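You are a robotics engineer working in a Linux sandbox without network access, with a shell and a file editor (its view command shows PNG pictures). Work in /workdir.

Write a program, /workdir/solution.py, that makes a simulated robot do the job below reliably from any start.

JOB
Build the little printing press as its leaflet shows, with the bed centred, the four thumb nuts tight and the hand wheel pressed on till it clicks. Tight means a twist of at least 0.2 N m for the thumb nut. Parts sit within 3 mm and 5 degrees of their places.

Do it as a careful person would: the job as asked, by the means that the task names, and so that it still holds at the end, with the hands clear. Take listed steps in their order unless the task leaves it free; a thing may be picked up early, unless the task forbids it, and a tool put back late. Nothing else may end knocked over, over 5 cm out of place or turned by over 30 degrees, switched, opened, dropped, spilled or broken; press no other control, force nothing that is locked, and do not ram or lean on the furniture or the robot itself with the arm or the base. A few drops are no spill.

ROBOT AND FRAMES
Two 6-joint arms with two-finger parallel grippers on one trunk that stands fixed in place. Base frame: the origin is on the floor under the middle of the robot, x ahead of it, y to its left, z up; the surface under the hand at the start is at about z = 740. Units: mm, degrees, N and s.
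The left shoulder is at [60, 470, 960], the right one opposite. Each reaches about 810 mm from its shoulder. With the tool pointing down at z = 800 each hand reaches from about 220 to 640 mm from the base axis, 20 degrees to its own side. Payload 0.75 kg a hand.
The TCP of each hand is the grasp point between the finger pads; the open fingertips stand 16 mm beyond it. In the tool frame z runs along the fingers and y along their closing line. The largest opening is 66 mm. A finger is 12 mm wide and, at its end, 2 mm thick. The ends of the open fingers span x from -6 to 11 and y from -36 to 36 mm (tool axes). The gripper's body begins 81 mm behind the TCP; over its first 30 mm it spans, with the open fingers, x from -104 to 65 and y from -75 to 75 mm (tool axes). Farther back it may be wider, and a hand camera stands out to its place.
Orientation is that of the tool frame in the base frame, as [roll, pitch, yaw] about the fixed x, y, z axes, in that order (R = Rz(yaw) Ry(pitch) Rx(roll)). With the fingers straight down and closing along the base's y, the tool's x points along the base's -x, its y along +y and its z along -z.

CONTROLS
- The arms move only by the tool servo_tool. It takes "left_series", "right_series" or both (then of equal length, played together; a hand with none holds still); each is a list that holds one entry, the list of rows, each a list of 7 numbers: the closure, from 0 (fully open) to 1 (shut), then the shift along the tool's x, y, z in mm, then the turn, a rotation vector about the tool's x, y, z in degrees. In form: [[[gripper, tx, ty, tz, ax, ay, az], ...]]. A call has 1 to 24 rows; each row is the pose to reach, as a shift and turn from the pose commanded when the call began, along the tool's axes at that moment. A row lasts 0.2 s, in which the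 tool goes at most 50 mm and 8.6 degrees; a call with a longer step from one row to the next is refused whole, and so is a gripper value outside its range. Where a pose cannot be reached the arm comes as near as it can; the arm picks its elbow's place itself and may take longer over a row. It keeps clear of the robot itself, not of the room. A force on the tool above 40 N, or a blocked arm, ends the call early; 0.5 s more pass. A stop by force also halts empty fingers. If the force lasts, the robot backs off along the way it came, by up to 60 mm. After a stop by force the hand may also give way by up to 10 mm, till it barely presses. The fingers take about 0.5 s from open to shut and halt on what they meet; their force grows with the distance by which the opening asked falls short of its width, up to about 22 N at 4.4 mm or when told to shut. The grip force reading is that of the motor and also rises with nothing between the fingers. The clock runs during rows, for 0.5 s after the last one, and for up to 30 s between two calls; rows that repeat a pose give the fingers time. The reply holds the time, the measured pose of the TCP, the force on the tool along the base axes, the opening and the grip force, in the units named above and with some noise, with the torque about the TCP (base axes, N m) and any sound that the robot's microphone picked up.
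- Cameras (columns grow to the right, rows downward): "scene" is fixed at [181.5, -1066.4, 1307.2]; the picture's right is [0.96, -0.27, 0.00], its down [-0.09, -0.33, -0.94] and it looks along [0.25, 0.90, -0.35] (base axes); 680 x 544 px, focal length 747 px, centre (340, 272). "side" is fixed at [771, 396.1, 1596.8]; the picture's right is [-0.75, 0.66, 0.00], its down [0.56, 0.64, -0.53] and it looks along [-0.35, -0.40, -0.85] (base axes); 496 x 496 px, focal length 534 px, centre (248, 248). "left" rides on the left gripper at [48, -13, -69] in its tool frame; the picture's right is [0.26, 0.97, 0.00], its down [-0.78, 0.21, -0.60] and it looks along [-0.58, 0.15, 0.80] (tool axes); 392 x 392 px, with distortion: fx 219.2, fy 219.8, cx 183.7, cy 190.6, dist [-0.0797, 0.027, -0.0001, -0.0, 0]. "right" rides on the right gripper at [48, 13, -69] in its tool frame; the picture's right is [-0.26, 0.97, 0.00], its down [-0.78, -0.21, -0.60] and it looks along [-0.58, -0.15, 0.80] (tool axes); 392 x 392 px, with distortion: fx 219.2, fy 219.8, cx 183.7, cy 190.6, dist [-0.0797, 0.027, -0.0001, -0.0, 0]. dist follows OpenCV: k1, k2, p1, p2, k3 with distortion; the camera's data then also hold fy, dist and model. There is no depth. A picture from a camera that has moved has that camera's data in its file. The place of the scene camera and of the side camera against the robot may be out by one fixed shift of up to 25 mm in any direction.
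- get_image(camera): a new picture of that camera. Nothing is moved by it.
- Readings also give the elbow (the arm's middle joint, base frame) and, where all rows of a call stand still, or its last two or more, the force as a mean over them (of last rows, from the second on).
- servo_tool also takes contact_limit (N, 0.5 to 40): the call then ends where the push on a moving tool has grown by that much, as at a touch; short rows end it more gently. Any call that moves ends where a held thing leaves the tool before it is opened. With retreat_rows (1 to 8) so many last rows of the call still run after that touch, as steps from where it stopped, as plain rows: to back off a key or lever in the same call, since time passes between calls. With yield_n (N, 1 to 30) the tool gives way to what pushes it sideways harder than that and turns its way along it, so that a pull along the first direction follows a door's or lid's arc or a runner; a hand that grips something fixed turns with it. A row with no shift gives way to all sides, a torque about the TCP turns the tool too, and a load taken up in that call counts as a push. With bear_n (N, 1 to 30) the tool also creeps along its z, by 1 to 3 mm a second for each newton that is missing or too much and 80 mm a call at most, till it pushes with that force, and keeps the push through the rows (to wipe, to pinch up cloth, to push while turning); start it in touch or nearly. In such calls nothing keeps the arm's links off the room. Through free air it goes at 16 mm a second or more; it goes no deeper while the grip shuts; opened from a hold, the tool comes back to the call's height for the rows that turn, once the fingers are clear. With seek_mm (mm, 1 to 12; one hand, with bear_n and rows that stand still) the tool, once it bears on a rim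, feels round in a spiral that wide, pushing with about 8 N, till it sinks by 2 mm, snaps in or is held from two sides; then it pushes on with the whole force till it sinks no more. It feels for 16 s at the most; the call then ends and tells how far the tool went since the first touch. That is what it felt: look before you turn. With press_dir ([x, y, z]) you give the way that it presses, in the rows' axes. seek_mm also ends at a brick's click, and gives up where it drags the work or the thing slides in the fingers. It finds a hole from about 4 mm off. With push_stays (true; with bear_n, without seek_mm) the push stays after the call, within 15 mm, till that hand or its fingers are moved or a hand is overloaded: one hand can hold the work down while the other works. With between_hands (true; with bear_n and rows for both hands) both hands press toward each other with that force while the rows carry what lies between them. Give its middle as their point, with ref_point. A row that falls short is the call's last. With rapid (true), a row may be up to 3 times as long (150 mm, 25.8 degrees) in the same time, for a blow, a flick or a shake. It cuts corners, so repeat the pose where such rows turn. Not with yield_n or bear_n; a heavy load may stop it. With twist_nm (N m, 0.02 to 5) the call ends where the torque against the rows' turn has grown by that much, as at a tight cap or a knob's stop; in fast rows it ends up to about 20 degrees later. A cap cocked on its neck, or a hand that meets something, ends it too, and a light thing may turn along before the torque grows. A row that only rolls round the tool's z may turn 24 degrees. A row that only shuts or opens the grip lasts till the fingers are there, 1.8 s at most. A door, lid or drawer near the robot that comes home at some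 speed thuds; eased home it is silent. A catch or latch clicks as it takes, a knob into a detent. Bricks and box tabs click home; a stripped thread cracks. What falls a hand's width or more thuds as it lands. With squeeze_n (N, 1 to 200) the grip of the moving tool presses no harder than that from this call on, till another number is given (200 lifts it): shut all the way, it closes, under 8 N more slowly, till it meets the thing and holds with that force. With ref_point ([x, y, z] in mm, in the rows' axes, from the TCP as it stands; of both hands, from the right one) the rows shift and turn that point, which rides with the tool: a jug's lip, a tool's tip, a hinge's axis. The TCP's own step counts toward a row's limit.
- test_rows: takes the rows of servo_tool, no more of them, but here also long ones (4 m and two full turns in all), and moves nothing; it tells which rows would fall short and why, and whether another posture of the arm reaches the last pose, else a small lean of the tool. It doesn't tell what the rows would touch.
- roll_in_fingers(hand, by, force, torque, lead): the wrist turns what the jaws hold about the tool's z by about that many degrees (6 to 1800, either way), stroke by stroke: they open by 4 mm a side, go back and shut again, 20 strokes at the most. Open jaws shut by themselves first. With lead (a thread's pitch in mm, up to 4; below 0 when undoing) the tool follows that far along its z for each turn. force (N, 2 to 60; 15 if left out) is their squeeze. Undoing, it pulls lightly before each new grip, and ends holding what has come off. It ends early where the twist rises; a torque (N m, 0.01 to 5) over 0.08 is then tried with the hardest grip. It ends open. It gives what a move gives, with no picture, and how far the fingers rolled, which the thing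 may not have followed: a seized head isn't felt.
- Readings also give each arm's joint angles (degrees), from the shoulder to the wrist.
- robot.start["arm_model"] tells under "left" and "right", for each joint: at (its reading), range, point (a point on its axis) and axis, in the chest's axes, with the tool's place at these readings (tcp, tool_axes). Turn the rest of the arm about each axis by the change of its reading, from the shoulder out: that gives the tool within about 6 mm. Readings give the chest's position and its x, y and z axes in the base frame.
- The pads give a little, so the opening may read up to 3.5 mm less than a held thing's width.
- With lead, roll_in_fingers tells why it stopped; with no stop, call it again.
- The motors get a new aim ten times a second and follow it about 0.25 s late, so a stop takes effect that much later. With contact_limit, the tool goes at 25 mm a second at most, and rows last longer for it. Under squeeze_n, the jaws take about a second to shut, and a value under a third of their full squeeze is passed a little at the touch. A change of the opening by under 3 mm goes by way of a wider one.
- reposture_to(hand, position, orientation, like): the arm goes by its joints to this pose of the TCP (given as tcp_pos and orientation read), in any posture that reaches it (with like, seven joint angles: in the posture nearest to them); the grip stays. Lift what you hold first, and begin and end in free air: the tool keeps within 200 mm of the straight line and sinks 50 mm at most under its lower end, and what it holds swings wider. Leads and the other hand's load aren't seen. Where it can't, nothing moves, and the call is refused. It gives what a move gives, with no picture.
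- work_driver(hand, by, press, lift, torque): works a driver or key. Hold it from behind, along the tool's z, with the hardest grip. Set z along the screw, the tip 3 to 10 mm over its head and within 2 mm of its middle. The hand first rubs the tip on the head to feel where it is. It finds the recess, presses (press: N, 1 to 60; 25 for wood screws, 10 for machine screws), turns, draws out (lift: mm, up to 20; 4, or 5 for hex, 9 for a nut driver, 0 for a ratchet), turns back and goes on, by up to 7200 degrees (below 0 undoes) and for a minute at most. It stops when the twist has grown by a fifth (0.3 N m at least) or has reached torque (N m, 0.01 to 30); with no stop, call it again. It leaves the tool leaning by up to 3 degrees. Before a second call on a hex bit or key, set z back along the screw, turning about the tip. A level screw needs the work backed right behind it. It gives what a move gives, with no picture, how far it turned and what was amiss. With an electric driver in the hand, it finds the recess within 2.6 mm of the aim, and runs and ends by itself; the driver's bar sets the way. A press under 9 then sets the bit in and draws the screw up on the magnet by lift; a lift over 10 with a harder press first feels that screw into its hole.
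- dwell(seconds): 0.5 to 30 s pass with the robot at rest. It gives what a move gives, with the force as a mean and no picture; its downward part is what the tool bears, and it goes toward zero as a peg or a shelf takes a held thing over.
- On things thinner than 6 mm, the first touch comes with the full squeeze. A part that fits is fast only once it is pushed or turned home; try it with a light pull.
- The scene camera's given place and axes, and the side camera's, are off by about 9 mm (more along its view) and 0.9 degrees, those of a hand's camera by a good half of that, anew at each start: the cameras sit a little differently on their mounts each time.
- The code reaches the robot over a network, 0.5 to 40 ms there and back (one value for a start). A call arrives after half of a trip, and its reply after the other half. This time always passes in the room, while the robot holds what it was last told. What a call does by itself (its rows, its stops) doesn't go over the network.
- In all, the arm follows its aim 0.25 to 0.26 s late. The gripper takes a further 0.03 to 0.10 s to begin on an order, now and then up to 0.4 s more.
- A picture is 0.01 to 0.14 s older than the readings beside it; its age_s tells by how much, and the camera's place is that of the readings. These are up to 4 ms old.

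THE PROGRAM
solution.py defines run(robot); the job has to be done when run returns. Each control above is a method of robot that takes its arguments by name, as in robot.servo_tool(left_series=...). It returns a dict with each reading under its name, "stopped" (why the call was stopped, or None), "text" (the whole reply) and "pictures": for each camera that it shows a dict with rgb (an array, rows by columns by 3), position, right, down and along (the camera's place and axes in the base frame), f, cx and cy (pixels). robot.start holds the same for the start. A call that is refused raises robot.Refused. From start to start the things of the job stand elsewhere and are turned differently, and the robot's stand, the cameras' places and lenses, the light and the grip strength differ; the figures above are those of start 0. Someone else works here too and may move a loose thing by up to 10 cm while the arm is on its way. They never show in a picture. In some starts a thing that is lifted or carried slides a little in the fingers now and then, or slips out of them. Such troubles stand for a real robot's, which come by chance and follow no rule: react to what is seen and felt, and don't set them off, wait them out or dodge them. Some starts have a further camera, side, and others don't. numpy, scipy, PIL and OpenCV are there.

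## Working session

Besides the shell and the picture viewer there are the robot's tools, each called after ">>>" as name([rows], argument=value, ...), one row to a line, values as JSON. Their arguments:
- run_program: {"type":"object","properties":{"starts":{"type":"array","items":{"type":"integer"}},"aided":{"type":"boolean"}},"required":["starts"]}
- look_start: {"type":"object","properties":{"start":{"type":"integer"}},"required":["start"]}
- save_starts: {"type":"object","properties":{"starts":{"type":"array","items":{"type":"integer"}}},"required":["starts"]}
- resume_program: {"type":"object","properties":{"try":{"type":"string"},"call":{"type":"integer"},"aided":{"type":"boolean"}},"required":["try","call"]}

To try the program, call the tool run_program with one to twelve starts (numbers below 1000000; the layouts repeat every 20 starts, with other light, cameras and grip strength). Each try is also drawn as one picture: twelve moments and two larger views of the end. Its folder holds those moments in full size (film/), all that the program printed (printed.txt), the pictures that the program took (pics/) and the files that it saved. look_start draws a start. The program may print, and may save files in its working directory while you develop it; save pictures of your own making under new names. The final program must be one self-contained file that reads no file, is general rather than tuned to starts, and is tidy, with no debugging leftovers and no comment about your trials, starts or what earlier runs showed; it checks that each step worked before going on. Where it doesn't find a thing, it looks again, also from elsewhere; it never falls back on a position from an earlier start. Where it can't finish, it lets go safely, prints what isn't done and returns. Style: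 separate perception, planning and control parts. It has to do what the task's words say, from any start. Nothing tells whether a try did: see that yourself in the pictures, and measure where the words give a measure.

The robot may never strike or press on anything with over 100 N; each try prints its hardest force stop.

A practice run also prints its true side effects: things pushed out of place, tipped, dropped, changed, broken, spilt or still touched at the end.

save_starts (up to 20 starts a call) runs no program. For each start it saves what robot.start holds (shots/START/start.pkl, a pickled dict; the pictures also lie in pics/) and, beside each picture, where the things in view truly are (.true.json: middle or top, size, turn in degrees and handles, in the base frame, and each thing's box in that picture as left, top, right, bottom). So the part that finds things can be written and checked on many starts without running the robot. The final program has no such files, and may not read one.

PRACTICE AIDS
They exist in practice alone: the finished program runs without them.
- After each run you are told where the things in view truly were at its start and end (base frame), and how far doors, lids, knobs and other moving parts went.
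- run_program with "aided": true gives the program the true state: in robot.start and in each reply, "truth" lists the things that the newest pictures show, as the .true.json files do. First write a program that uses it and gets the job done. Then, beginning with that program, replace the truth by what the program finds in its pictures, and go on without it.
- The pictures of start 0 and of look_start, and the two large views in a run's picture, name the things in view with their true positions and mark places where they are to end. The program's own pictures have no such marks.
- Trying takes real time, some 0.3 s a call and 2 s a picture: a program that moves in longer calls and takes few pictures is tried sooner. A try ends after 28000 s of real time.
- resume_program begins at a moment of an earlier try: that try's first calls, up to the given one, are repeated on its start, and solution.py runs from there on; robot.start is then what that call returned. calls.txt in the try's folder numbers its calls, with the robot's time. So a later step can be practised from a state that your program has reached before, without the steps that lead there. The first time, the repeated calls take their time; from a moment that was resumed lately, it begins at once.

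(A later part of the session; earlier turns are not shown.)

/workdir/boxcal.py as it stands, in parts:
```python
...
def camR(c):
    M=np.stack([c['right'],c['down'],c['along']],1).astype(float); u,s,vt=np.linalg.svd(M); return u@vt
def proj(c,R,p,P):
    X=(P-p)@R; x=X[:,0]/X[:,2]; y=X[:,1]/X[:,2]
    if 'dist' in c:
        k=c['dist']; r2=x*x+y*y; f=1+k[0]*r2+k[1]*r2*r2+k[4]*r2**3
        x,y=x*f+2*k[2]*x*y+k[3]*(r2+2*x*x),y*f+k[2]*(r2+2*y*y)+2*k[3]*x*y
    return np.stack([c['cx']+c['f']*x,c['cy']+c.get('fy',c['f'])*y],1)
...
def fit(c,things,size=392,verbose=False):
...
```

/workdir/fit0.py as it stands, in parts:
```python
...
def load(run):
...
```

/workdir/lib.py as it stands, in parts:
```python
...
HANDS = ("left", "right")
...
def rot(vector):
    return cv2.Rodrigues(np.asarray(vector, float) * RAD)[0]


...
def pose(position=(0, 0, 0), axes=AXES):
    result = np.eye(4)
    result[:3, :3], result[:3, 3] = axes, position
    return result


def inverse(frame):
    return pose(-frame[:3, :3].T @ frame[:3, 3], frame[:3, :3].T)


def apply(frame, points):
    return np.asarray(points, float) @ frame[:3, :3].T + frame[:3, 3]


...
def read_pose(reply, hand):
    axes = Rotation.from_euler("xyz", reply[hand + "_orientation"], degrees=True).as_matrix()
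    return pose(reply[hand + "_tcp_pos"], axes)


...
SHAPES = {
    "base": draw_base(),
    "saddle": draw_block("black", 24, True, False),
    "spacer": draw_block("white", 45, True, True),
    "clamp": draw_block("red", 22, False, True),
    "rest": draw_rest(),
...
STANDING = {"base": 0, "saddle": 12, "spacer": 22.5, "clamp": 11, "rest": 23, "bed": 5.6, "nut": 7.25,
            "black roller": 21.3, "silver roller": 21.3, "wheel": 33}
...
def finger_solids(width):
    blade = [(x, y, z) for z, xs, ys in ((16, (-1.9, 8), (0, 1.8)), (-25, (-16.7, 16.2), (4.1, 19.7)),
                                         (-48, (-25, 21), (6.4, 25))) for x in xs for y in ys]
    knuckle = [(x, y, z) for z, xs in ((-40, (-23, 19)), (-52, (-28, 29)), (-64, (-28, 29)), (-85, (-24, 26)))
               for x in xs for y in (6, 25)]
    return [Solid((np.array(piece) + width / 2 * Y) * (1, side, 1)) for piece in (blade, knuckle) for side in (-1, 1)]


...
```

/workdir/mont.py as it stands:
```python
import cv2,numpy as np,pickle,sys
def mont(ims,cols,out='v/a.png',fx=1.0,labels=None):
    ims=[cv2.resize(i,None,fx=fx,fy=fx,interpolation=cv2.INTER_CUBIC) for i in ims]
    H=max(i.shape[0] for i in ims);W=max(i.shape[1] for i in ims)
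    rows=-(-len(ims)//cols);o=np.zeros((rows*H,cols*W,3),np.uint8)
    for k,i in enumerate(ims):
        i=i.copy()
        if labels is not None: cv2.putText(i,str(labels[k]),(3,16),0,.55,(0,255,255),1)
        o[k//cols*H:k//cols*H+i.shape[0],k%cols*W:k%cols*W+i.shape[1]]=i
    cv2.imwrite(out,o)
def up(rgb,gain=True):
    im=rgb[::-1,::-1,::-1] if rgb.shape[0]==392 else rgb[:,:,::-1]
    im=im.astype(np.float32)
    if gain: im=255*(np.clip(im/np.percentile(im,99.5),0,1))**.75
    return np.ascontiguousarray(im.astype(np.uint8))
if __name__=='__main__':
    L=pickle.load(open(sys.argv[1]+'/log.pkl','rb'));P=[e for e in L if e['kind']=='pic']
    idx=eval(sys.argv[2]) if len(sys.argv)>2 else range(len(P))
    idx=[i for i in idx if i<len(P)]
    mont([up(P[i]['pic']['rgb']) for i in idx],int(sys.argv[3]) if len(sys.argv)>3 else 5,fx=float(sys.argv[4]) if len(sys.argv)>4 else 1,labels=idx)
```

>>> run_program(starts=[24,25,27,28,29,32,33,34,37,38], aided=true)

```text
start 24: the program ran to its end; ended at 22 s after 19 calls; force stops 0; side effects: none; picture: runs/011_start24/film.png
truly, at the start (base frame, mm): press base middle [541.0, 38.0, 801.0], turned -95.0 degrees; black saddle block middle [462.0, 208.0, 752.0], turned -100.0 degrees; white spacer block middle [357.0, 148.0, 762.0], turned -54.0 degrees; red clamp block middle [406.0, 294.0, 751.0], turned -89.0 degrees; bed rest middle [479.0, 250.0, 763.0], turned 0.0 degrees; black saddle block middle [387.0, -12.0, 752.0], turned -117.0 degrees; white spacer block middle [354.0, -133.0, 762.0], turned -74.0 degrees; red clamp block middle [415.0, -198.0, 751.0], turned -109.0 degrees; bed rest middle [503.0, -304.0, 763.0], turned -26.0 degrees; black roller middle [614.0, -150.0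, 762.0], turned -180.0 degrees; silver roller middle [678.0, -170.0, 762.0], turned 180.0 degrees; press bed middle [645.0, 226.0, 746.0], turned 12.0 degrees; thumb nut middle [561.0, 179.0, 747.0], turned 89.0 degrees; thumb nut middle [557.0, 291.0, 747.0], turned 110.0 degrees; thumb nut middle [484.0, -126.0, 747.0], turned 85.0 degrees; thumb nut middle [556.0, -95.0, 747.0], turned 60.0 degrees
truly, at the end (base frame, mm): press base middle [541.0, 38.0, 801.0], turned -95.0 degrees; black saddle block middle [462.0, 208.0, 752.0], turned -100.0 degrees; white spacer block middle [357.0, 148.0, 762.0], turned -54.0 degrees; red clamp block middle [406.0, 294.0, 751.0], turned -89.0 degrees; bed rest middle [479.0, 250.0, 763.0], turned 0.0 degrees; black saddle block middle [387.0, -12.0, 752.0], turned -117.0 degrees; white spacer block middle [354.0, -133.0, 762.0], turned -74.0 degrees; red clamp block middle [415.0, -198.0, 751.0], turned -109.0 degrees; bed rest middle [503.0, -304.0, 763.0], turned -26.0 degrees; black roller middle [614.0, -150.0, 762.0], turned -180.0 degrees; silver roller middle [678.0, -170.0, 762.0], turned 180.0 degrees; press bed middle [645.0, 226.0, 746.0], turned 12.0 degrees; thumb nut middle [561.0, 179.0, 747.0], turned 89.0 degrees; thumb nut middle [557.0, 291.0, 747.0], turned 110.0 degrees; thumb nut middle [484.0, -126.0, 747.0], turned 85.0 degrees; thumb nut middle [556.0, -95.0, 747.0], turned 60.0 degrees

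start 25: the program ran to its end; ended at 22 s after 19 calls; force stops 0; side effects: none; picture: runs/011_start25/film.png
truly, at the start (base frame, mm): press base middle [552.0, 51.0, 801.0], turned -75.0 degrees; black saddle block middle [375.0, 70.0, 752.0], turned -88.0 degrees; white spacer block middle [440.0, 254.0, 762.0], turned -82.0 degrees; red clamp block middle [459.0, 309.0, 751.0], turned -84.0 degrees; bed rest middle [426.0, 368.0, 763.0], turned 16.0 degrees; black saddle block middle [397.0, -78.0, 752.0], turned -89.0 degrees; white spacer block middle [391.0, -142.0, 762.0], turned -100.0 degrees; red clamp block middle [434.0, -240.0, 751.0], turned -89.0 degrees; bed rest middle [582.0, -308.0, 763.0], turned -27.0 degrees; black roller middle [614.0, -150.0, 762.0], turned 180.0 degrees; silver roller middle [678.0, -171.0, 762.0], turned 180.0 degrees; press bed middle [614.0, 315.0, 746.0], turned -3.0 degrees; thumb nut middle [536.0, 180.0, 747.0], turned 91.0 degrees; thumb nut middle [543.0, 253.0, 747.0], turned 103.0 degrees; thumb nut middle [545.0, -79.0, 747.0], turned 77.0 degrees; thumb nut middle [485.0, -153.0, 747.0], turned 102.0 degrees
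truly, at the end (base frame, mm): press base middle [552.0, 51.0, 801.0], turned -75.0 degrees; black saddle block middle [375.0, 70.0, 752.0], turned -88.0 degrees; white spacer block middle [440.0, 254.0, 762.0], turned -82.0 degrees; red clamp block middle [459.0, 309.0, 751.0], turned -84.0 degrees; bed rest middle [426.0, 368.0, 763.0], turned 16.0 degrees; black saddle block middle [397.0, -78.0, 752.0], turned -89.0 degrees; white spacer block middle [391.0, -142.0, 762.0], turned -100.0 degrees; red clamp block middle [434.0, -240.0, 751.0], turned -89.0 degrees; bed rest middle [582.0, -308.0, 763.0], turned -27.0 degrees; black roller middle [614.0, -150.0, 762.0], turned 180.0 degrees; silver roller middle [678.0, -171.0, 762.0], turned 180.0 degrees; press bed middle [614.0, 315.0, 746.0], turned -3.0 degrees; thumb nut middle [536.0, 180.0, 747.0], turned 91.0 degrees; thumb nut middle [543.0, 253.0, 747.0], turned 103.0 degrees; thumb nut middle [545.0, -79.0, 747.0], turned 77.0 degrees; thumb nut middle [485.0, -153.0, 747.0], turned 102.0 degrees

start 27: the program ran to its end; ended at 23 s after 19 calls; force stops 0; side effects: none; picture: runs/011_start27/film.png
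truly, at the start (base frame, mm): press base middle [544.0, 55.0, 801.0], turned -92.0 degrees; black saddle block middle [366.0, 67.0, 752.0], turned -100.0 degrees; white spacer block middle [409.0, 255.0, 762.0], turned -91.0 degrees; red clamp block middle [335.0, 162.0, 751.0], turned -121.0 degrees; bed rest middle [347.0, 370.0, 763.0], turned 17.0 degrees; black saddle block middle [491.0, -72.0, 752.0], turned -66.0 degrees; white spacer block middle [347.0, -15.0, 762.0], turned -62.0 degrees; red clamp block middle [391.0, -83.0, 751.0], turned -75.0 degrees; bed rest middle [390.0, -254.0, 763.0], turned -29.0 degrees; black roller middle [614.0, -150.0, 762.0], turned 180.0 degrees; silver roller middle [678.0, -171.0, 762.0], turned 180.0 degrees; press bed middle [648.0, 274.0, 746.0], turned 19.0 degrees; thumb nut middle [540.0, 168.0, 747.0], turned 90.0 degrees; thumb nut middle [552.0, 268.0, 747.0], turned 108.0 degrees; thumb nut middle [563.0, -63.0, 747.0], turned 91.0 degrees; thumb nut middle [516.0, -148.0, 747.0], turned 107.0 degrees
truly, at the end (base frame, mm): press base middle [544.0, 55.0, 801.0], turned -92.0 degrees; black saddle block middle [366.0, 67.0, 752.0], turned -100.0 degrees; white spacer block middle [409.0, 255.0, 762.0], turned -91.0 degrees; red clamp block middle [335.0, 162.0, 751.0], turned -121.0 degrees; bed rest middle [347.0, 370.0, 763.0], turned 17.0 degrees; black saddle block middle [491.0, -72.0, 752.0], turned -66.0 degrees; white spacer block middle [347.0, -15.0, 762.0], turned -62.0 degrees; red clamp block middle [391.0, -83.0, 751.0], turned -75.0 degrees; bed rest middle [390.0, -254.0, 763.0], turned -29.0 degrees; black roller middle [614.0, -150.0, 762.0], turned 180.0 degrees; silver roller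 middle [678.0, -171.0, 762.0], turned 180.0 degrees; press bed middle [648.0, 274.0, 746.0], turned 19.0 degrees; thumb nut middle [540.0, 168.0, 747.0], turned 90.0 degrees; thumb nut middle [552.0, 268.0, 747.0], turned 108.0 degrees; thumb nut middle [563.0, -63.0, 747.0], turned 91.0 degrees; thumb nut middle [516.0, -148.0, 747.0], turned 107.0 degrees

start 28: the program ran to its end; ended at 22 s after 19 calls; force stops 0; side effects: none; picture: runs/011_start28/film.png
truly, at the start (base frame, mm): press base middle [481.0, 50.0, 801.0], turned -77.0 degrees; black saddle block middle [402.0, 188.0, 752.0], turned -77.0 degrees; white spacer block middle [325.0, 111.0, 762.0], turned -104.0 degrees; red clamp block middle [431.0, 297.0, 751.0], turned -90.0 degrees; bed rest middle [429.0, 356.0, 763.0], turned 28.0 degrees; black saddle block middle [444.0, -82.0, 752.0], turned -75.0 degrees; white spacer block middle [420.0, -152.0, 762.0], turned -94.0 degrees; red clamp block middle [436.0, -228.0, 751.0], turned -78.0 degrees; bed rest middle [455.0, -308.0, 763.0], turned 5.0 degrees; black roller middle [614.0, -150.0, 762.0], turned 180.0 degrees; silver roller middle [678.0, -171.0, 762.0], turned 180.0 degrees; press bed middle [669.0, 212.0, 746.0], turned -5.0 degrees; thumb nut middle [586.0, 191.0, 747.0], turned 72.0 degrees; thumb nut middle [495.0, 246.0, 747.0], turned 99.0 degrees; thumb nut middle [538.0, -97.0, 747.0], turned 93.0 degrees; thumb nut middle [497.0, -142.0, 747.0], turned 87.0 degrees
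truly, at the end (base frame, mm): press base middle [481.0, 50.0, 801.0], turned -77.0 degrees; black saddle block middle [402.0, 188.0, 752.0], turned -77.0 degrees; white spacer block middle [325.0, 111.0, 762.0], turned -104.0 degrees; red clamp block middle [431.0, 297.0, 751.0], turned -90.0 degrees; bed rest middle [429.0, 356.0, 763.0], turned 28.0 degrees; black saddle block middle [444.0, -82.0, 752.0], turned -75.0 degrees; white spacer block middle [420.0, -152.0, 762.0], turned -94.0 degrees; red clamp block middle [436.0, -228.0, 751.0], turned -78.0 degrees; bed rest middle [455.0, -308.0, 763.0], turned 5.0 degrees; black roller middle [614.0, -150.0, 762.0], turned 180.0 degrees; silver roller middle [678.0, -171.0, 762.0], turned 180.0 degrees; press bed middle [669.0, 212.0, 746.0], turned -5.0 degrees; thumb nut middle [586.0, 191.0, 747.0], turned 72.0 degrees; thumb nut middle [495.0, 246.0, 747.0], turned 99.0 degrees; thumb nut middle [538.0, -97.0, 747.0], turned 93.0 degrees; thumb nut middle [497.0, -142.0, 747.0], turned 87.0 degrees

start 29: the program ran to its end; ended at 23 s after 19 calls; force stops 0; side effects: none; picture: runs/011_start29/film.png
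truly, at the start (base frame, mm): press base middle [572.0, 52.0, 801.0], turned -91.0 degrees; black saddle block middle [412.0, 48.0, 752.0], turned -61.0 degrees; white spacer block middle [470.0, 239.0, 762.0], turned -63.0 degrees; red clamp block middle [363.0, 207.0, 751.0], turned -102.0 degrees; bed rest middle [508.0, 382.0, 763.0], turned 20.0 degrees; black saddle block middle [449.0, -91.0, 752.0], turned -105.0 degrees; white spacer block middle [387.0, -25.0, 762.0], turned -98.0 degrees; red clamp block middle [331.0, -108.0, 751.0], turned -118.0 degrees; bed rest middle [359.0, -245.0, 763.0], turned -11.0 degrees; black roller middle [614.0, -150.0, 762.0], turned 180.0 degrees; silver roller middle [678.0, -171.0, 762.0], turned 180.0 degrees; press bed middle [645.0, 269.0, 746.0], turned -27.0 degrees; thumb nut middle [451.0, 134.0, 747.0], turned 85.0 degrees; thumb nut middle [546.0, 293.0, 747.0], turned 97.0 degrees; thumb nut middle [540.0, -105.0, 747.0], turned 92.0 degrees; thumb nut middle [546.0, -161.0, 747.0], turned 86.0 degrees
truly, at the end (base frame, mm): press base middle [572.0, 52.0, 801.0], turned -91.0 degrees; black saddle block middle [412.0, 48.0, 752.0], turned -61.0 degrees; white spacer block middle [470.0, 239.0, 762.0], turned -63.0 degrees; red clamp block middle [363.0, 207.0, 751.0], turned -102.0 degrees; bed rest middle [508.0, 382.0, 763.0], turned 20.0 degrees; black saddle block middle [449.0, -91.0, 752.0], turned -105.0 degrees; white spacer block middle [387.0, -25.0, 762.0], turned -98.0 degrees; red clamp block middle [331.0, -108.0, 751.0], turned -118.0 degrees; bed rest middle [359.0, -245.0, 763.0], turned -11.0 degrees; black roller middle [614.0, -150.0, 762.0], turned 180.0 degrees; silver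 roller middle [678.0, -171.0, 762.0], turned 180.0 degrees; press bed middle [645.0, 269.0, 746.0], turned -27.0 degrees; thumb nut middle [451.0, 134.0, 747.0], turned 85.0 degrees; thumb nut middle [546.0, 293.0, 747.0], turned 97.0 degrees; thumb nut middle [540.0, -105.0, 747.0], turned 92.0 degrees; thumb nut middle [546.0, -161.0, 747.0], turned 86.0 degrees

start 32: the program ran to its end; ended at 23 s after 19 calls; force stops 0; side effects: none; picture: runs/011_start32/film.png
truly, at the start (base frame, mm): press base middle [571.0, 43.0, 801.0], turned -82.0 degrees; black saddle block middle [453.0, 175.0, 752.0], turned -88.0 degrees; white spacer block middle [475.0, 238.0, 762.0], turned -80.0 degrees; red clamp block middle [370.0, 222.0, 751.0], turned -76.0 degrees; bed rest middle [564.0, 401.0, 763.0], turned 3.0 degrees; black saddle block middle [497.0, -142.0, 752.0], turned -91.0 degrees; white spacer block middle [331.0, -89.0, 762.0], turned -114.0 degrees; red clamp block middle [460.0, -191.0, 751.0], turned -102.0 degrees; bed rest middle [376.0, -262.0, 763.0], turned -31.0 degrees; black roller middle [614.0, -150.0, 762.0], turned 180.0 degrees; silver roller middle [678.0, -171.0, 762.0], turned 180.0 degrees; press bed middle [645.0, 282.0, 746.0], turned -12.0 degrees; thumb nut middle [424.0, 130.0, 747.0], turned 92.0 degrees; thumb nut middle [548.0, 193.0, 747.0], turned 91.0 degrees; thumb nut middle [530.0, -83.0, 747.0], turned 99.0 degrees; thumb nut middle [430.0, -20.0, 747.0], turned 122.0 degrees
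truly, at the end (base frame, mm): press base middle [571.0, 43.0, 801.0], turned -82.0 degrees; black saddle block middle [453.0, 175.0, 752.0], turned -88.0 degrees; white spacer block middle [475.0, 238.0, 762.0], turned -80.0 degrees; red clamp block middle [370.0, 222.0, 751.0], turned -76.0 degrees; bed rest middle [564.0, 401.0, 763.0], turned 3.0 degrees; black saddle block middle [497.0, -142.0, 752.0], turned -91.0 degrees; white spacer block middle [331.0, -89.0, 762.0], turned -114.0 degrees; red clamp block middle [460.0, -191.0, 751.0], turned -102.0 degrees; bed rest middle [376.0, -262.0, 763.0], turned -31.0 degrees; black roller middle [614.0, -150.0, 762.0], turned 180.0 degrees; silver roller middle [678.0, -171.0, 762.0], turned 180.0 degrees; press bed middle [645.0, 282.0, 746.0], turned -12.0 degrees; thumb nut middle [424.0, 130.0, 747.0], turned 92.0 degrees; thumb nut middle [548.0, 193.0, 747.0], turned 91.0 degrees; thumb nut middle [530.0, -83.0, 747.0], turned 99.0 degrees; thumb nut middle [430.0, -20.0, 747.0], turned 122.0 degrees

start 33: the program ran to its end; ended at 22 s after 19 calls; force stops 0; side effects: none; picture: runs/011_start33/film.png
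truly, at the start (base frame, mm): press base middle [560.0, 50.0, 801.0], turned -90.0 degrees; black saddle block middle [481.0, 237.0, 752.0], turned -60.0 degrees; white spacer block middle [377.0, 124.0, 762.0], turned -67.0 degrees; red clamp block middle [442.0, 297.0, 751.0], turned -81.0 degrees; bed rest middle [399.0, 371.0, 763.0], turned 34.0 degrees; black saddle block middle [434.0, -82.0, 752.0], turned -81.0 degrees; white spacer block middle [324.0, -49.0, 762.0], turned -96.0 degrees; red clamp block middle [433.0, -239.0, 751.0], turned -111.0 degrees; bed rest middle [551.0, -311.0, 763.0], turned -21.0 degrees; black roller middle [614.0, -150.0, 762.0], turned 180.0 degrees; silver roller middle [678.0, -171.0, 762.0], turned 180.0 degrees; press bed middle [622.0, 269.0, 746.0], turned 9.0 degrees; thumb nut middle [530.0, 173.0, 747.0], turned 81.0 degrees; thumb nut middle [550.0, 262.0, 747.0], turned 92.0 degrees; thumb nut middle [563.0, -85.0, 747.0], turned 73.0 degrees; thumb nut middle [480.0, -142.0, 747.0], turned 70.0 degrees
truly, at the end (base frame, mm): press base middle [560.0, 50.0, 801.0], turned -90.0 degrees; black saddle block middle [481.0, 237.0, 752.0], turned -60.0 degrees; white spacer block middle [377.0, 124.0, 762.0], turned -67.0 degrees; red clamp block middle [442.0, 297.0, 751.0], turned -81.0 degrees; bed rest middle [399.0, 371.0, 763.0], turned 34.0 degrees; black saddle block middle [434.0, -82.0, 752.0], turned -81.0 degrees; white spacer block middle [324.0, -49.0, 762.0], turned -96.0 degrees; red clamp block middle [433.0, -239.0, 751.0], turned -111.0 degrees; bed rest middle [551.0, -311.0, 763.0], turned -21.0 degrees; black roller middle [614.0, -150.0, 762.0], turned 180.0 degrees; silver roller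 middle [678.0, -171.0, 762.0], turned 180.0 degrees; press bed middle [622.0, 269.0, 746.0], turned 9.0 degrees; thumb nut middle [530.0, 173.0, 747.0], turned 81.0 degrees; thumb nut middle [550.0, 262.0, 747.0], turned 92.0 degrees; thumb nut middle [563.0, -85.0, 747.0], turned 73.0 degrees; thumb nut middle [480.0, -142.0, 747.0], turned 70.0 degrees

start 34: the program ran to its end; ended at 23 s after 19 calls; force stops 0; side effects: none; picture: runs/011_start34/film.png
truly, at the start (base frame, mm): press base middle [549.0, 65.0, 801.0], turned -82.0 degrees; black saddle block middle [399.0, 119.0, 752.0], turned -90.0 degrees; white spacer block middle [426.0, 262.0, 762.0], turned -84.0 degrees; red clamp block middle [449.0, 196.0, 751.0], turned -86.0 degrees; bed rest middle [471.0, 394.0, 763.0], turned 8.0 degrees; black saddle block middle [460.0, -71.0, 752.0], turned -78.0 degrees; white spacer block middle [348.0, -37.0, 762.0], turned -120.0 degrees; red clamp block middle [442.0, -221.0, 751.0], turned -99.0 degrees; bed rest middle [449.0, -141.0, 763.0], turned -10.0 degrees; black roller middle [614.0, -150.0, 762.0], turned -180.0 degrees; silver roller middle [678.0, -170.0, 762.0], turned 180.0 degrees; press bed middle [655.0, 263.0, 746.0], turned -5.0 degrees; thumb nut middle [562.0, 201.0, 747.0], turned 98.0 degrees; thumb nut middle [570.0, 270.0, 747.0], turned 108.0 degrees; thumb nut middle [534.0, -91.0, 747.0], turned 99.0 degrees; thumb nut middle [532.0, -183.0, 747.0], turned 65.0 degrees
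truly, at the end (base frame, mm): press base middle [549.0, 65.0, 801.0], turned -82.0 degrees; black saddle block middle [399.0, 119.0, 752.0], turned -90.0 degrees; white spacer block middle [426.0, 262.0, 762.0], turned -84.0 degrees; red clamp block middle [449.0, 196.0, 751.0], turned -86.0 degrees; bed rest middle [471.0, 394.0, 763.0], turned 8.0 degrees; black saddle block middle [460.0, -71.0, 752.0], turned -78.0 degrees; white spacer block middle [348.0, -37.0, 762.0], turned -120.0 degrees; red clamp block middle [442.0, -221.0, 751.0], turned -99.0 degrees; bed rest middle [449.0, -141.0, 763.0], turned -10.0 degrees; black roller middle [614.0, -150.0, 762.0], turned -180.0 degrees; silver roller middle [678.0, -170.0, 762.0], turned 180.0 degrees; press bed middle [655.0, 263.0, 746.0], turned -5.0 degrees; thumb nut middle [562.0, 201.0, 747.0], turned 98.0 degrees; thumb nut middle [570.0, 270.0, 747.0], turned 108.0 degrees; thumb nut middle [534.0, -91.0, 747.0], turned 99.0 degrees; thumb nut middle [532.0, -183.0, 747.0], turned 65.0 degrees

start 37: the program ran to its end; ended at 22 s after 19 calls; force stops 0; side effects: none; picture: runs/011_start37/film.png
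truly, at the start (base frame, mm): press base middle [498.0, 53.0, 801.0], turned -78.0 degrees; black saddle block middle [436.0, 174.0, 752.0], turned -91.0 degrees; white spacer block middle [332.0, 166.0, 762.0], turned -94.0 degrees; red clamp block middle [508.0, 345.0, 751.0], turned -64.0 degrees; bed rest middle [357.0, 293.0, 763.0], turned 19.0 degrees; black saddle block middle [458.0, -80.0, 752.0], turned -84.0 degrees; white spacer block middle [476.0, -139.0, 762.0], turned -105.0 degrees; red clamp block middle [387.0, -204.0, 751.0], turned -62.0 degrees; bed rest middle [390.0, -266.0, 763.0], turned 5.0 degrees; black roller middle [614.0, -150.0, 762.0], turned -180.0 degrees; silver roller middle [678.0, -170.0, 762.0], turned 180.0 degrees; press bed middle [653.0, 286.0, 746.0], turned -5.0 degrees; thumb nut middle [484.0, 229.0, 747.0], turned 64.0 degrees; thumb nut middle [633.0, 157.0, 747.0], turned 90.0 degrees; thumb nut middle [531.0, -77.0, 747.0], turned 84.0 degrees; thumb nut middle [553.0, -146.0, 747.0], turned 81.0 degrees
truly, at the end (base frame, mm): press base middle [498.0, 53.0, 801.0], turned -78.0 degrees; black saddle block middle [436.0, 174.0, 752.0], turned -91.0 degrees; white spacer block middle [332.0, 166.0, 762.0], turned -94.0 degrees; red clamp block middle [508.0, 345.0, 751.0], turned -64.0 degrees; bed rest middle [357.0, 293.0, 763.0], turned 19.0 degrees; black saddle block middle [458.0, -80.0, 752.0], turned -84.0 degrees; white spacer block middle [476.0, -139.0, 762.0], turned -105.0 degrees; red clamp block middle [387.0, -204.0, 751.0], turned -62.0 degrees; bed rest middle [390.0, -266.0, 763.0], turned 5.0 degrees; black roller middle [614.0, -150.0, 762.0], turned -180.0 degrees; silver roller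 middle [678.0, -170.0, 762.0], turned 180.0 degrees; press bed middle [653.0, 286.0, 746.0], turned -5.0 degrees; thumb nut middle [484.0, 229.0, 747.0], turned 64.0 degrees; thumb nut middle [633.0, 157.0, 747.0], turned 90.0 degrees; thumb nut middle [531.0, -77.0, 747.0], turned 84.0 degrees; thumb nut middle [553.0, -146.0, 747.0], turned 81.0 degrees

start 38: the program ran to its end; ended at 23 s after 19 calls; force stops 0; side effects: none; picture: runs/011_start38/film.png
truly, at the start (base frame, mm): press base middle [567.0, 50.0, 801.0], turned -74.0 degrees; black saddle block middle [400.0, 191.0, 752.0], turned -105.0 degrees; white spacer block middle [330.0, 114.0, 762.0], turned -129.0 degrees; red clamp block middle [387.0, 319.0, 751.0], turned -105.0 degrees; bed rest middle [483.0, 356.0, 763.0], turned -25.0 degrees; black saddle block middle [382.0, -38.0, 752.0], turned -104.0 degrees; white spacer block middle [403.0, -147.0, 762.0], turned -115.0 degrees; red clamp block middle [458.0, -240.0, 751.0], turned -101.0 degrees; bed rest middle [494.0, -297.0, 763.0], turned 11.0 degrees; black roller middle [614.0, -150.0, 762.0], turned 180.0 degrees; silver roller middle [678.0, -171.0, 762.0], turned 180.0 degrees; press bed middle [633.0, 276.0, 746.0], turned 8.0 degrees; thumb nut middle [532.0, 178.0, 747.0], turned 91.0 degrees; thumb nut middle [466.0, 256.0, 747.0], turned 114.0 degrees; thumb nut middle [559.0, -94.0, 747.0], turned 93.0 degrees; thumb nut middle [495.0, -136.0, 747.0], turned 89.0 degrees
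truly, at the end (base frame, mm): press base middle [567.0, 50.0, 801.0], turned -74.0 degrees; black saddle block middle [400.0, 191.0, 752.0], turned -105.0 degrees; white spacer block middle [330.0, 114.0, 762.0], turned -129.0 degrees; red clamp block middle [387.0, 319.0, 751.0], turned -105.0 degrees; bed rest middle [483.0, 356.0, 763.0], turned -25.0 degrees; black saddle block middle [382.0, -38.0, 752.0], turned -104.0 degrees; white spacer block middle [403.0, -147.0, 762.0], turned -115.0 degrees; red clamp block middle [458.0, -240.0, 751.0], turned -101.0 degrees; bed rest middle [494.0, -297.0, 763.0], turned 11.0 degrees; black roller middle [614.0, -150.0, 762.0], turned 180.0 degrees; silver roller middle [678.0, -171.0, 762.0], turned 180.0 degrees; press bed middle [633.0, 276.0, 746.0], turned 8.0 degrees; thumb nut middle [532.0, 178.0, 747.0], turned 91.0 degrees; thumb nut middle [466.0, 256.0, 747.0], turned 114.0 degrees; thumb nut middle [559.0, -94.0, 747.0], turned 93.0 degrees; thumb nut middle [495.0, -136.0, 747.0], turned 89.0 degrees
```

```bash
cd /workdir && ls runs && cat > show.py <<'E'
import sys,pickle,glob
from mont import *
def pics(run):
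    L=pickle.load(open(glob.glob('runs/'+run+'*')[0]+'/log.pkl','rb'))
    return [list(r['pictures'].values())[0] for n,k,r in L if n=='get_image']
if __name__=='__main__':
    ims=[];lab=[]
    for run in sys.argv[1].split(','):
        P=pics(run)
        for i in eval(sys.argv[2]):
            if -len(P)<=i<len(P): ims.append(up(P[i]['rgb']));lab.append(f'{run}:{i%len(P)}')
    mont(ims,int(sys.argv[3]),fx=float(sys.argv[4]) if len(sys.argv)>4 else 1,labels=lab)
E
python3 show.py 011,020 "range(8)" 4
```

```text
002_start0
003_start0
004_start0
004_start1
004_start2
004_start3
005_start0
006_start0
007_start1
008_start1
009_start1
010_start2
011_start24
011_start25
011_start27
011_start28
011_start29
011_start32
011_start33
011_start34
011_start37
011_start38Traceback (most recent call last):
  File "/workdir/show.py", line 9, in <module>
    P=pics(run)
  File "/workdir/show.py", line 4, in pics
    L=pickle.load(open(glob.glob('runs/'+run+'*')[0]+'/log.pkl','rb'))
                       ~~~~~~~~~~~~~~~~~~~~~~~~~~^^^
IndexError: list index out of range
```

View /workdir/v/a.png

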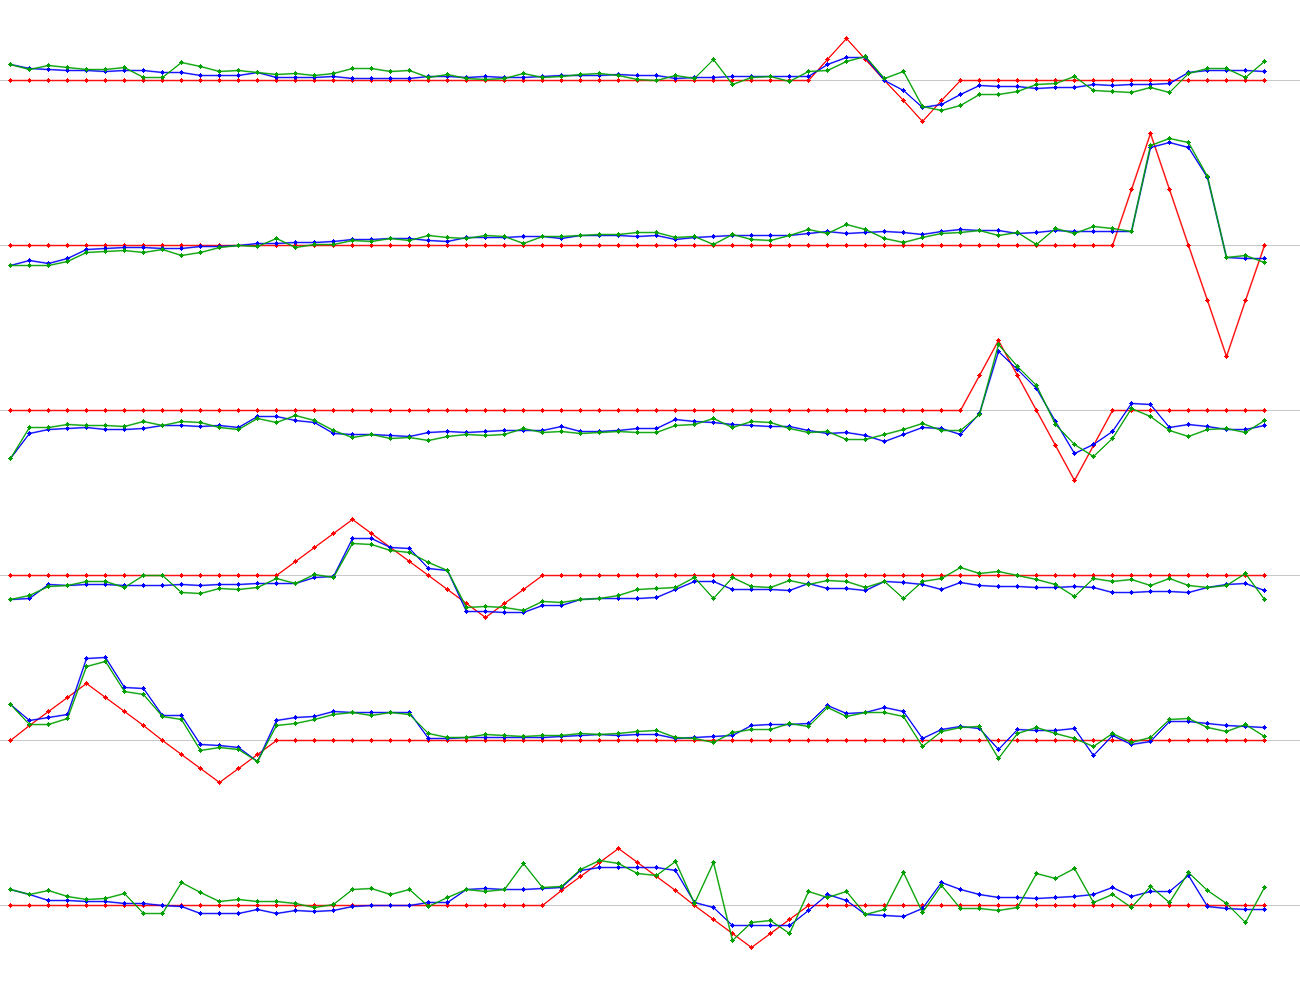

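```bash
cd /workdir && python3 show.py 011_start24,011_start38 "range(8)" 4 .9
```

```text
(no output)
```

View /workdir/v/a.png

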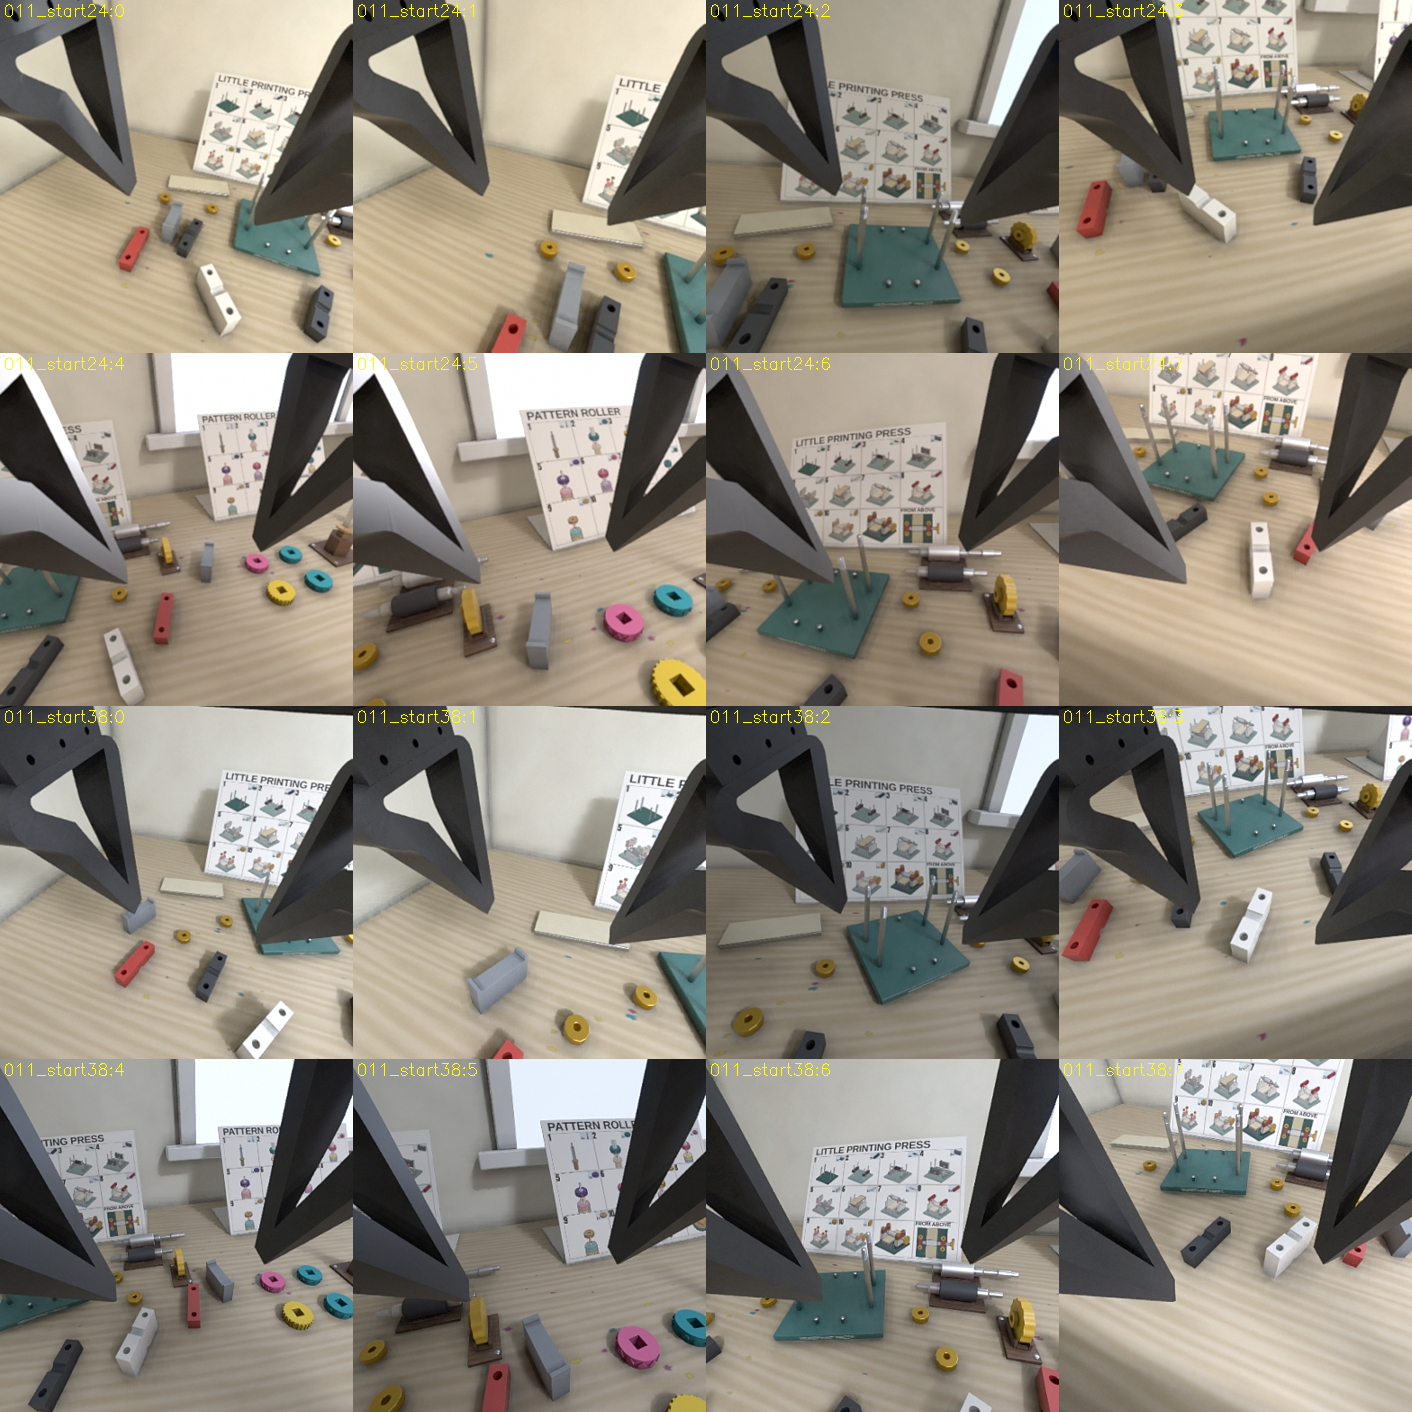

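```bash
cd /workdir && cat > dv.py <<'E'
import sys,pickle,json,glob
import lib
from lib import *
import mont
np.set_printoptions(suppress=True,linewidth=220,precision=2)
KIND={'press base':'base','black saddle block':'saddle','white spacer block':'spacer','red clamp block':'clamp','bed rest':'rest','press bed':'bed','thumb nut':'nut','black roller':'black roller','silver roller':'silver roller'}
def truths(T):
    out=[]
    for t in T:
        k=KIND.get(t['name'])
        if not k: continue
        c=np.array(t['centre'],float);yaw=t['yaw']+(90 if k=='rest' else 0)
        if k=='base': c[2]-=61
        elif abs(c[2]-740-STANDING[k])<1.1: c[2]=740+STANDING[k]
        if k=='silver roller': c+=rot(Z*yaw)@[0,-20.5,0]
        out.append((k,pose(c,rot(Z*yaw))))
    return out
E
cat > stats.py <<'E'
from dv import *
import boxcal
S={}
for s in range(20):
  st=pickle.load(open(f'shots/{s}/start.pkl','rb'))
  for h in HANDS:
    c=st['pictures'][h];T=json.load(open(f'shots/{s}/pics/000_{h}.true.json'))['things']
    x,e,k=boxcal.fit(c,[t for t in T if t['name']!='press base' and 'roller' not in t['name']])
    if k<10 or e>1: continue
    R=rot(x[3:])@boxcal.camR(c);p=c['position']+x[:3];C=pose(p,R)
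    mount=inverse(read_pose(st,h))@pose(c['position'],boxcal.camR(c))
    lab=np.zeros((392,392),np.uint8);pr=lambda P:boxcal.proj(c,R,p,P)
    def fill(P,v): cv2.fillConvexPoly(lab,cv2.convexHull(pr(P).round().astype(np.int32)),v)
    fill(np.array([[x,y,740] for x in np.linspace(330,680,5) for y in np.linspace(-100,250,5)*(1 if h=='left' else -1)]),1)
    th=sorted(truths(T),key=lambda t:-np.linalg.norm(t[1][:3,3]-p))
    for i,(k,M) in enumerate(th):
        for j,so in list(enumerate(SHAPES[k].solids))[::-1 if 'roller' in k else 1]: fill(apply(M,so.corners),i+2 if j==0 else 100)
        if k in('spacer','rest'):
            P=SHAPES[k].solids[0].corners;fill(apply(M,P[P[:,2]>0]),i+50)
    fm=np.zeros((392,392),np.uint8)
    for so in finger_solids(66)[:2]:
        cv2.fillConvexPoly(fm,cv2.convexHull(pr(apply(C@inverse(mount),so.corners)).round().astype(np.int32)),1)
    fm[330:]=1;lab[cv2.dilate(fm,np.ones((41,41),np.uint8))>0]=0
    f=np.log(cv2.GaussianBlur(c['rgb'].astype(np.float32),(0,0),.8)+8);f-=np.median(f[lab==1],0)
    F=np.stack([f.mean(2),f[...,0]-f[...,1],f[...,1]-f[...,2]],2)
    for v,k in [(1,'table')]+[(i+2,k) for i,(k,M) in enumerate(th)]+[(i+50,k+' top') for i,(k,M) in enumerate(th)]:
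        m=cv2.erode((lab==v).astype(np.uint8),np.ones((5,5),np.uint8))>0
        if m.sum()>8: S.setdefault(k,[]).append(F[m][np.random.randint(0,m.sum(),60)])
im=np.full((600,1200,3),255,np.uint8)
col={'table':(0,100,160),'base':(0,140,0),'saddle':(0,0,0),'spacer':(255,0,255),'spacer top':(255,100,255),'clamp':(0,0,255),'rest':(255,0,0),'rest top':(255,150,0),'bed':(0,220,0),'nut':(0,200,255),'black roller':(100,100,100),'silver roller':(200,200,0)}
for k,v in S.items():
    v=np.vstack(v);q=np.percentile(v,[5,50,95],0);print(k,len(v)//60,q.T.round(2).tolist())
    for b,a1,a2 in v[::2]:
        cv2.circle(im,(int(250+a2*350),int(200-b*280)),1,col[k],-1);cv2.circle(im,(int(850+a2*350),int(400-a1*350)),1,col[k],-1)
cv2.imwrite('v/a.png',im)
E
python3 stats.py
```

```text
table 18 [[-0.47, 0.02, 0.21], [-0.02, -0.0, 0.02], [-0.06, -0.01, 0.03]]
bed 10 [[-0.34, 0.01, 0.14], [-0.05, -0.04, -0.02], [-0.03, -0.01, 0.03]]
spacer 20 [[-0.63, 0.02, 0.38], [-0.08, -0.05, -0.01], [-0.16, -0.08, -0.01]]
base 11 [[-0.93, -0.68, -0.47], [-0.57, -0.48, -0.28], [-0.17, -0.14, -0.06]]
nut 34 [[-1.0, -0.59, -0.08], [0.08, 0.17, 0.25], [0.53, 0.8, 1.0]]
clamp 17 [[-1.16, -0.57, -0.15], [0.54, 0.83, 1.01], [-0.21, -0.12, -0.05]]
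saddle 32 [[-1.68, -0.9, -0.55], [-0.15, -0.12, -0.03], [-0.26, -0.21, -0.06]]
rest top 11 [[-0.35, -0.11, 0.13], [-0.17, -0.14, -0.12], [-0.28, -0.24, -0.21]]
spacer top 24 [[-0.19, 0.43, 0.62], [-0.11, -0.09, -0.07], [-0.18, -0.16, -0.13]]
rest 11 [[-1.08, -0.43, -0.21], [-0.13, -0.1, 0.04], [-0.23, -0.2, -0.03]]
silver roller 8 [[-0.73, 0.19, 0.65], [-0.11, -0.07, 0.02], [-0.22, -0.18, -0.0]]
black roller 8 [[-1.44, -0.9, -0.64], [-0.12, -0.08, 0.09], [-0.25, -0.21, -0.08]]
```

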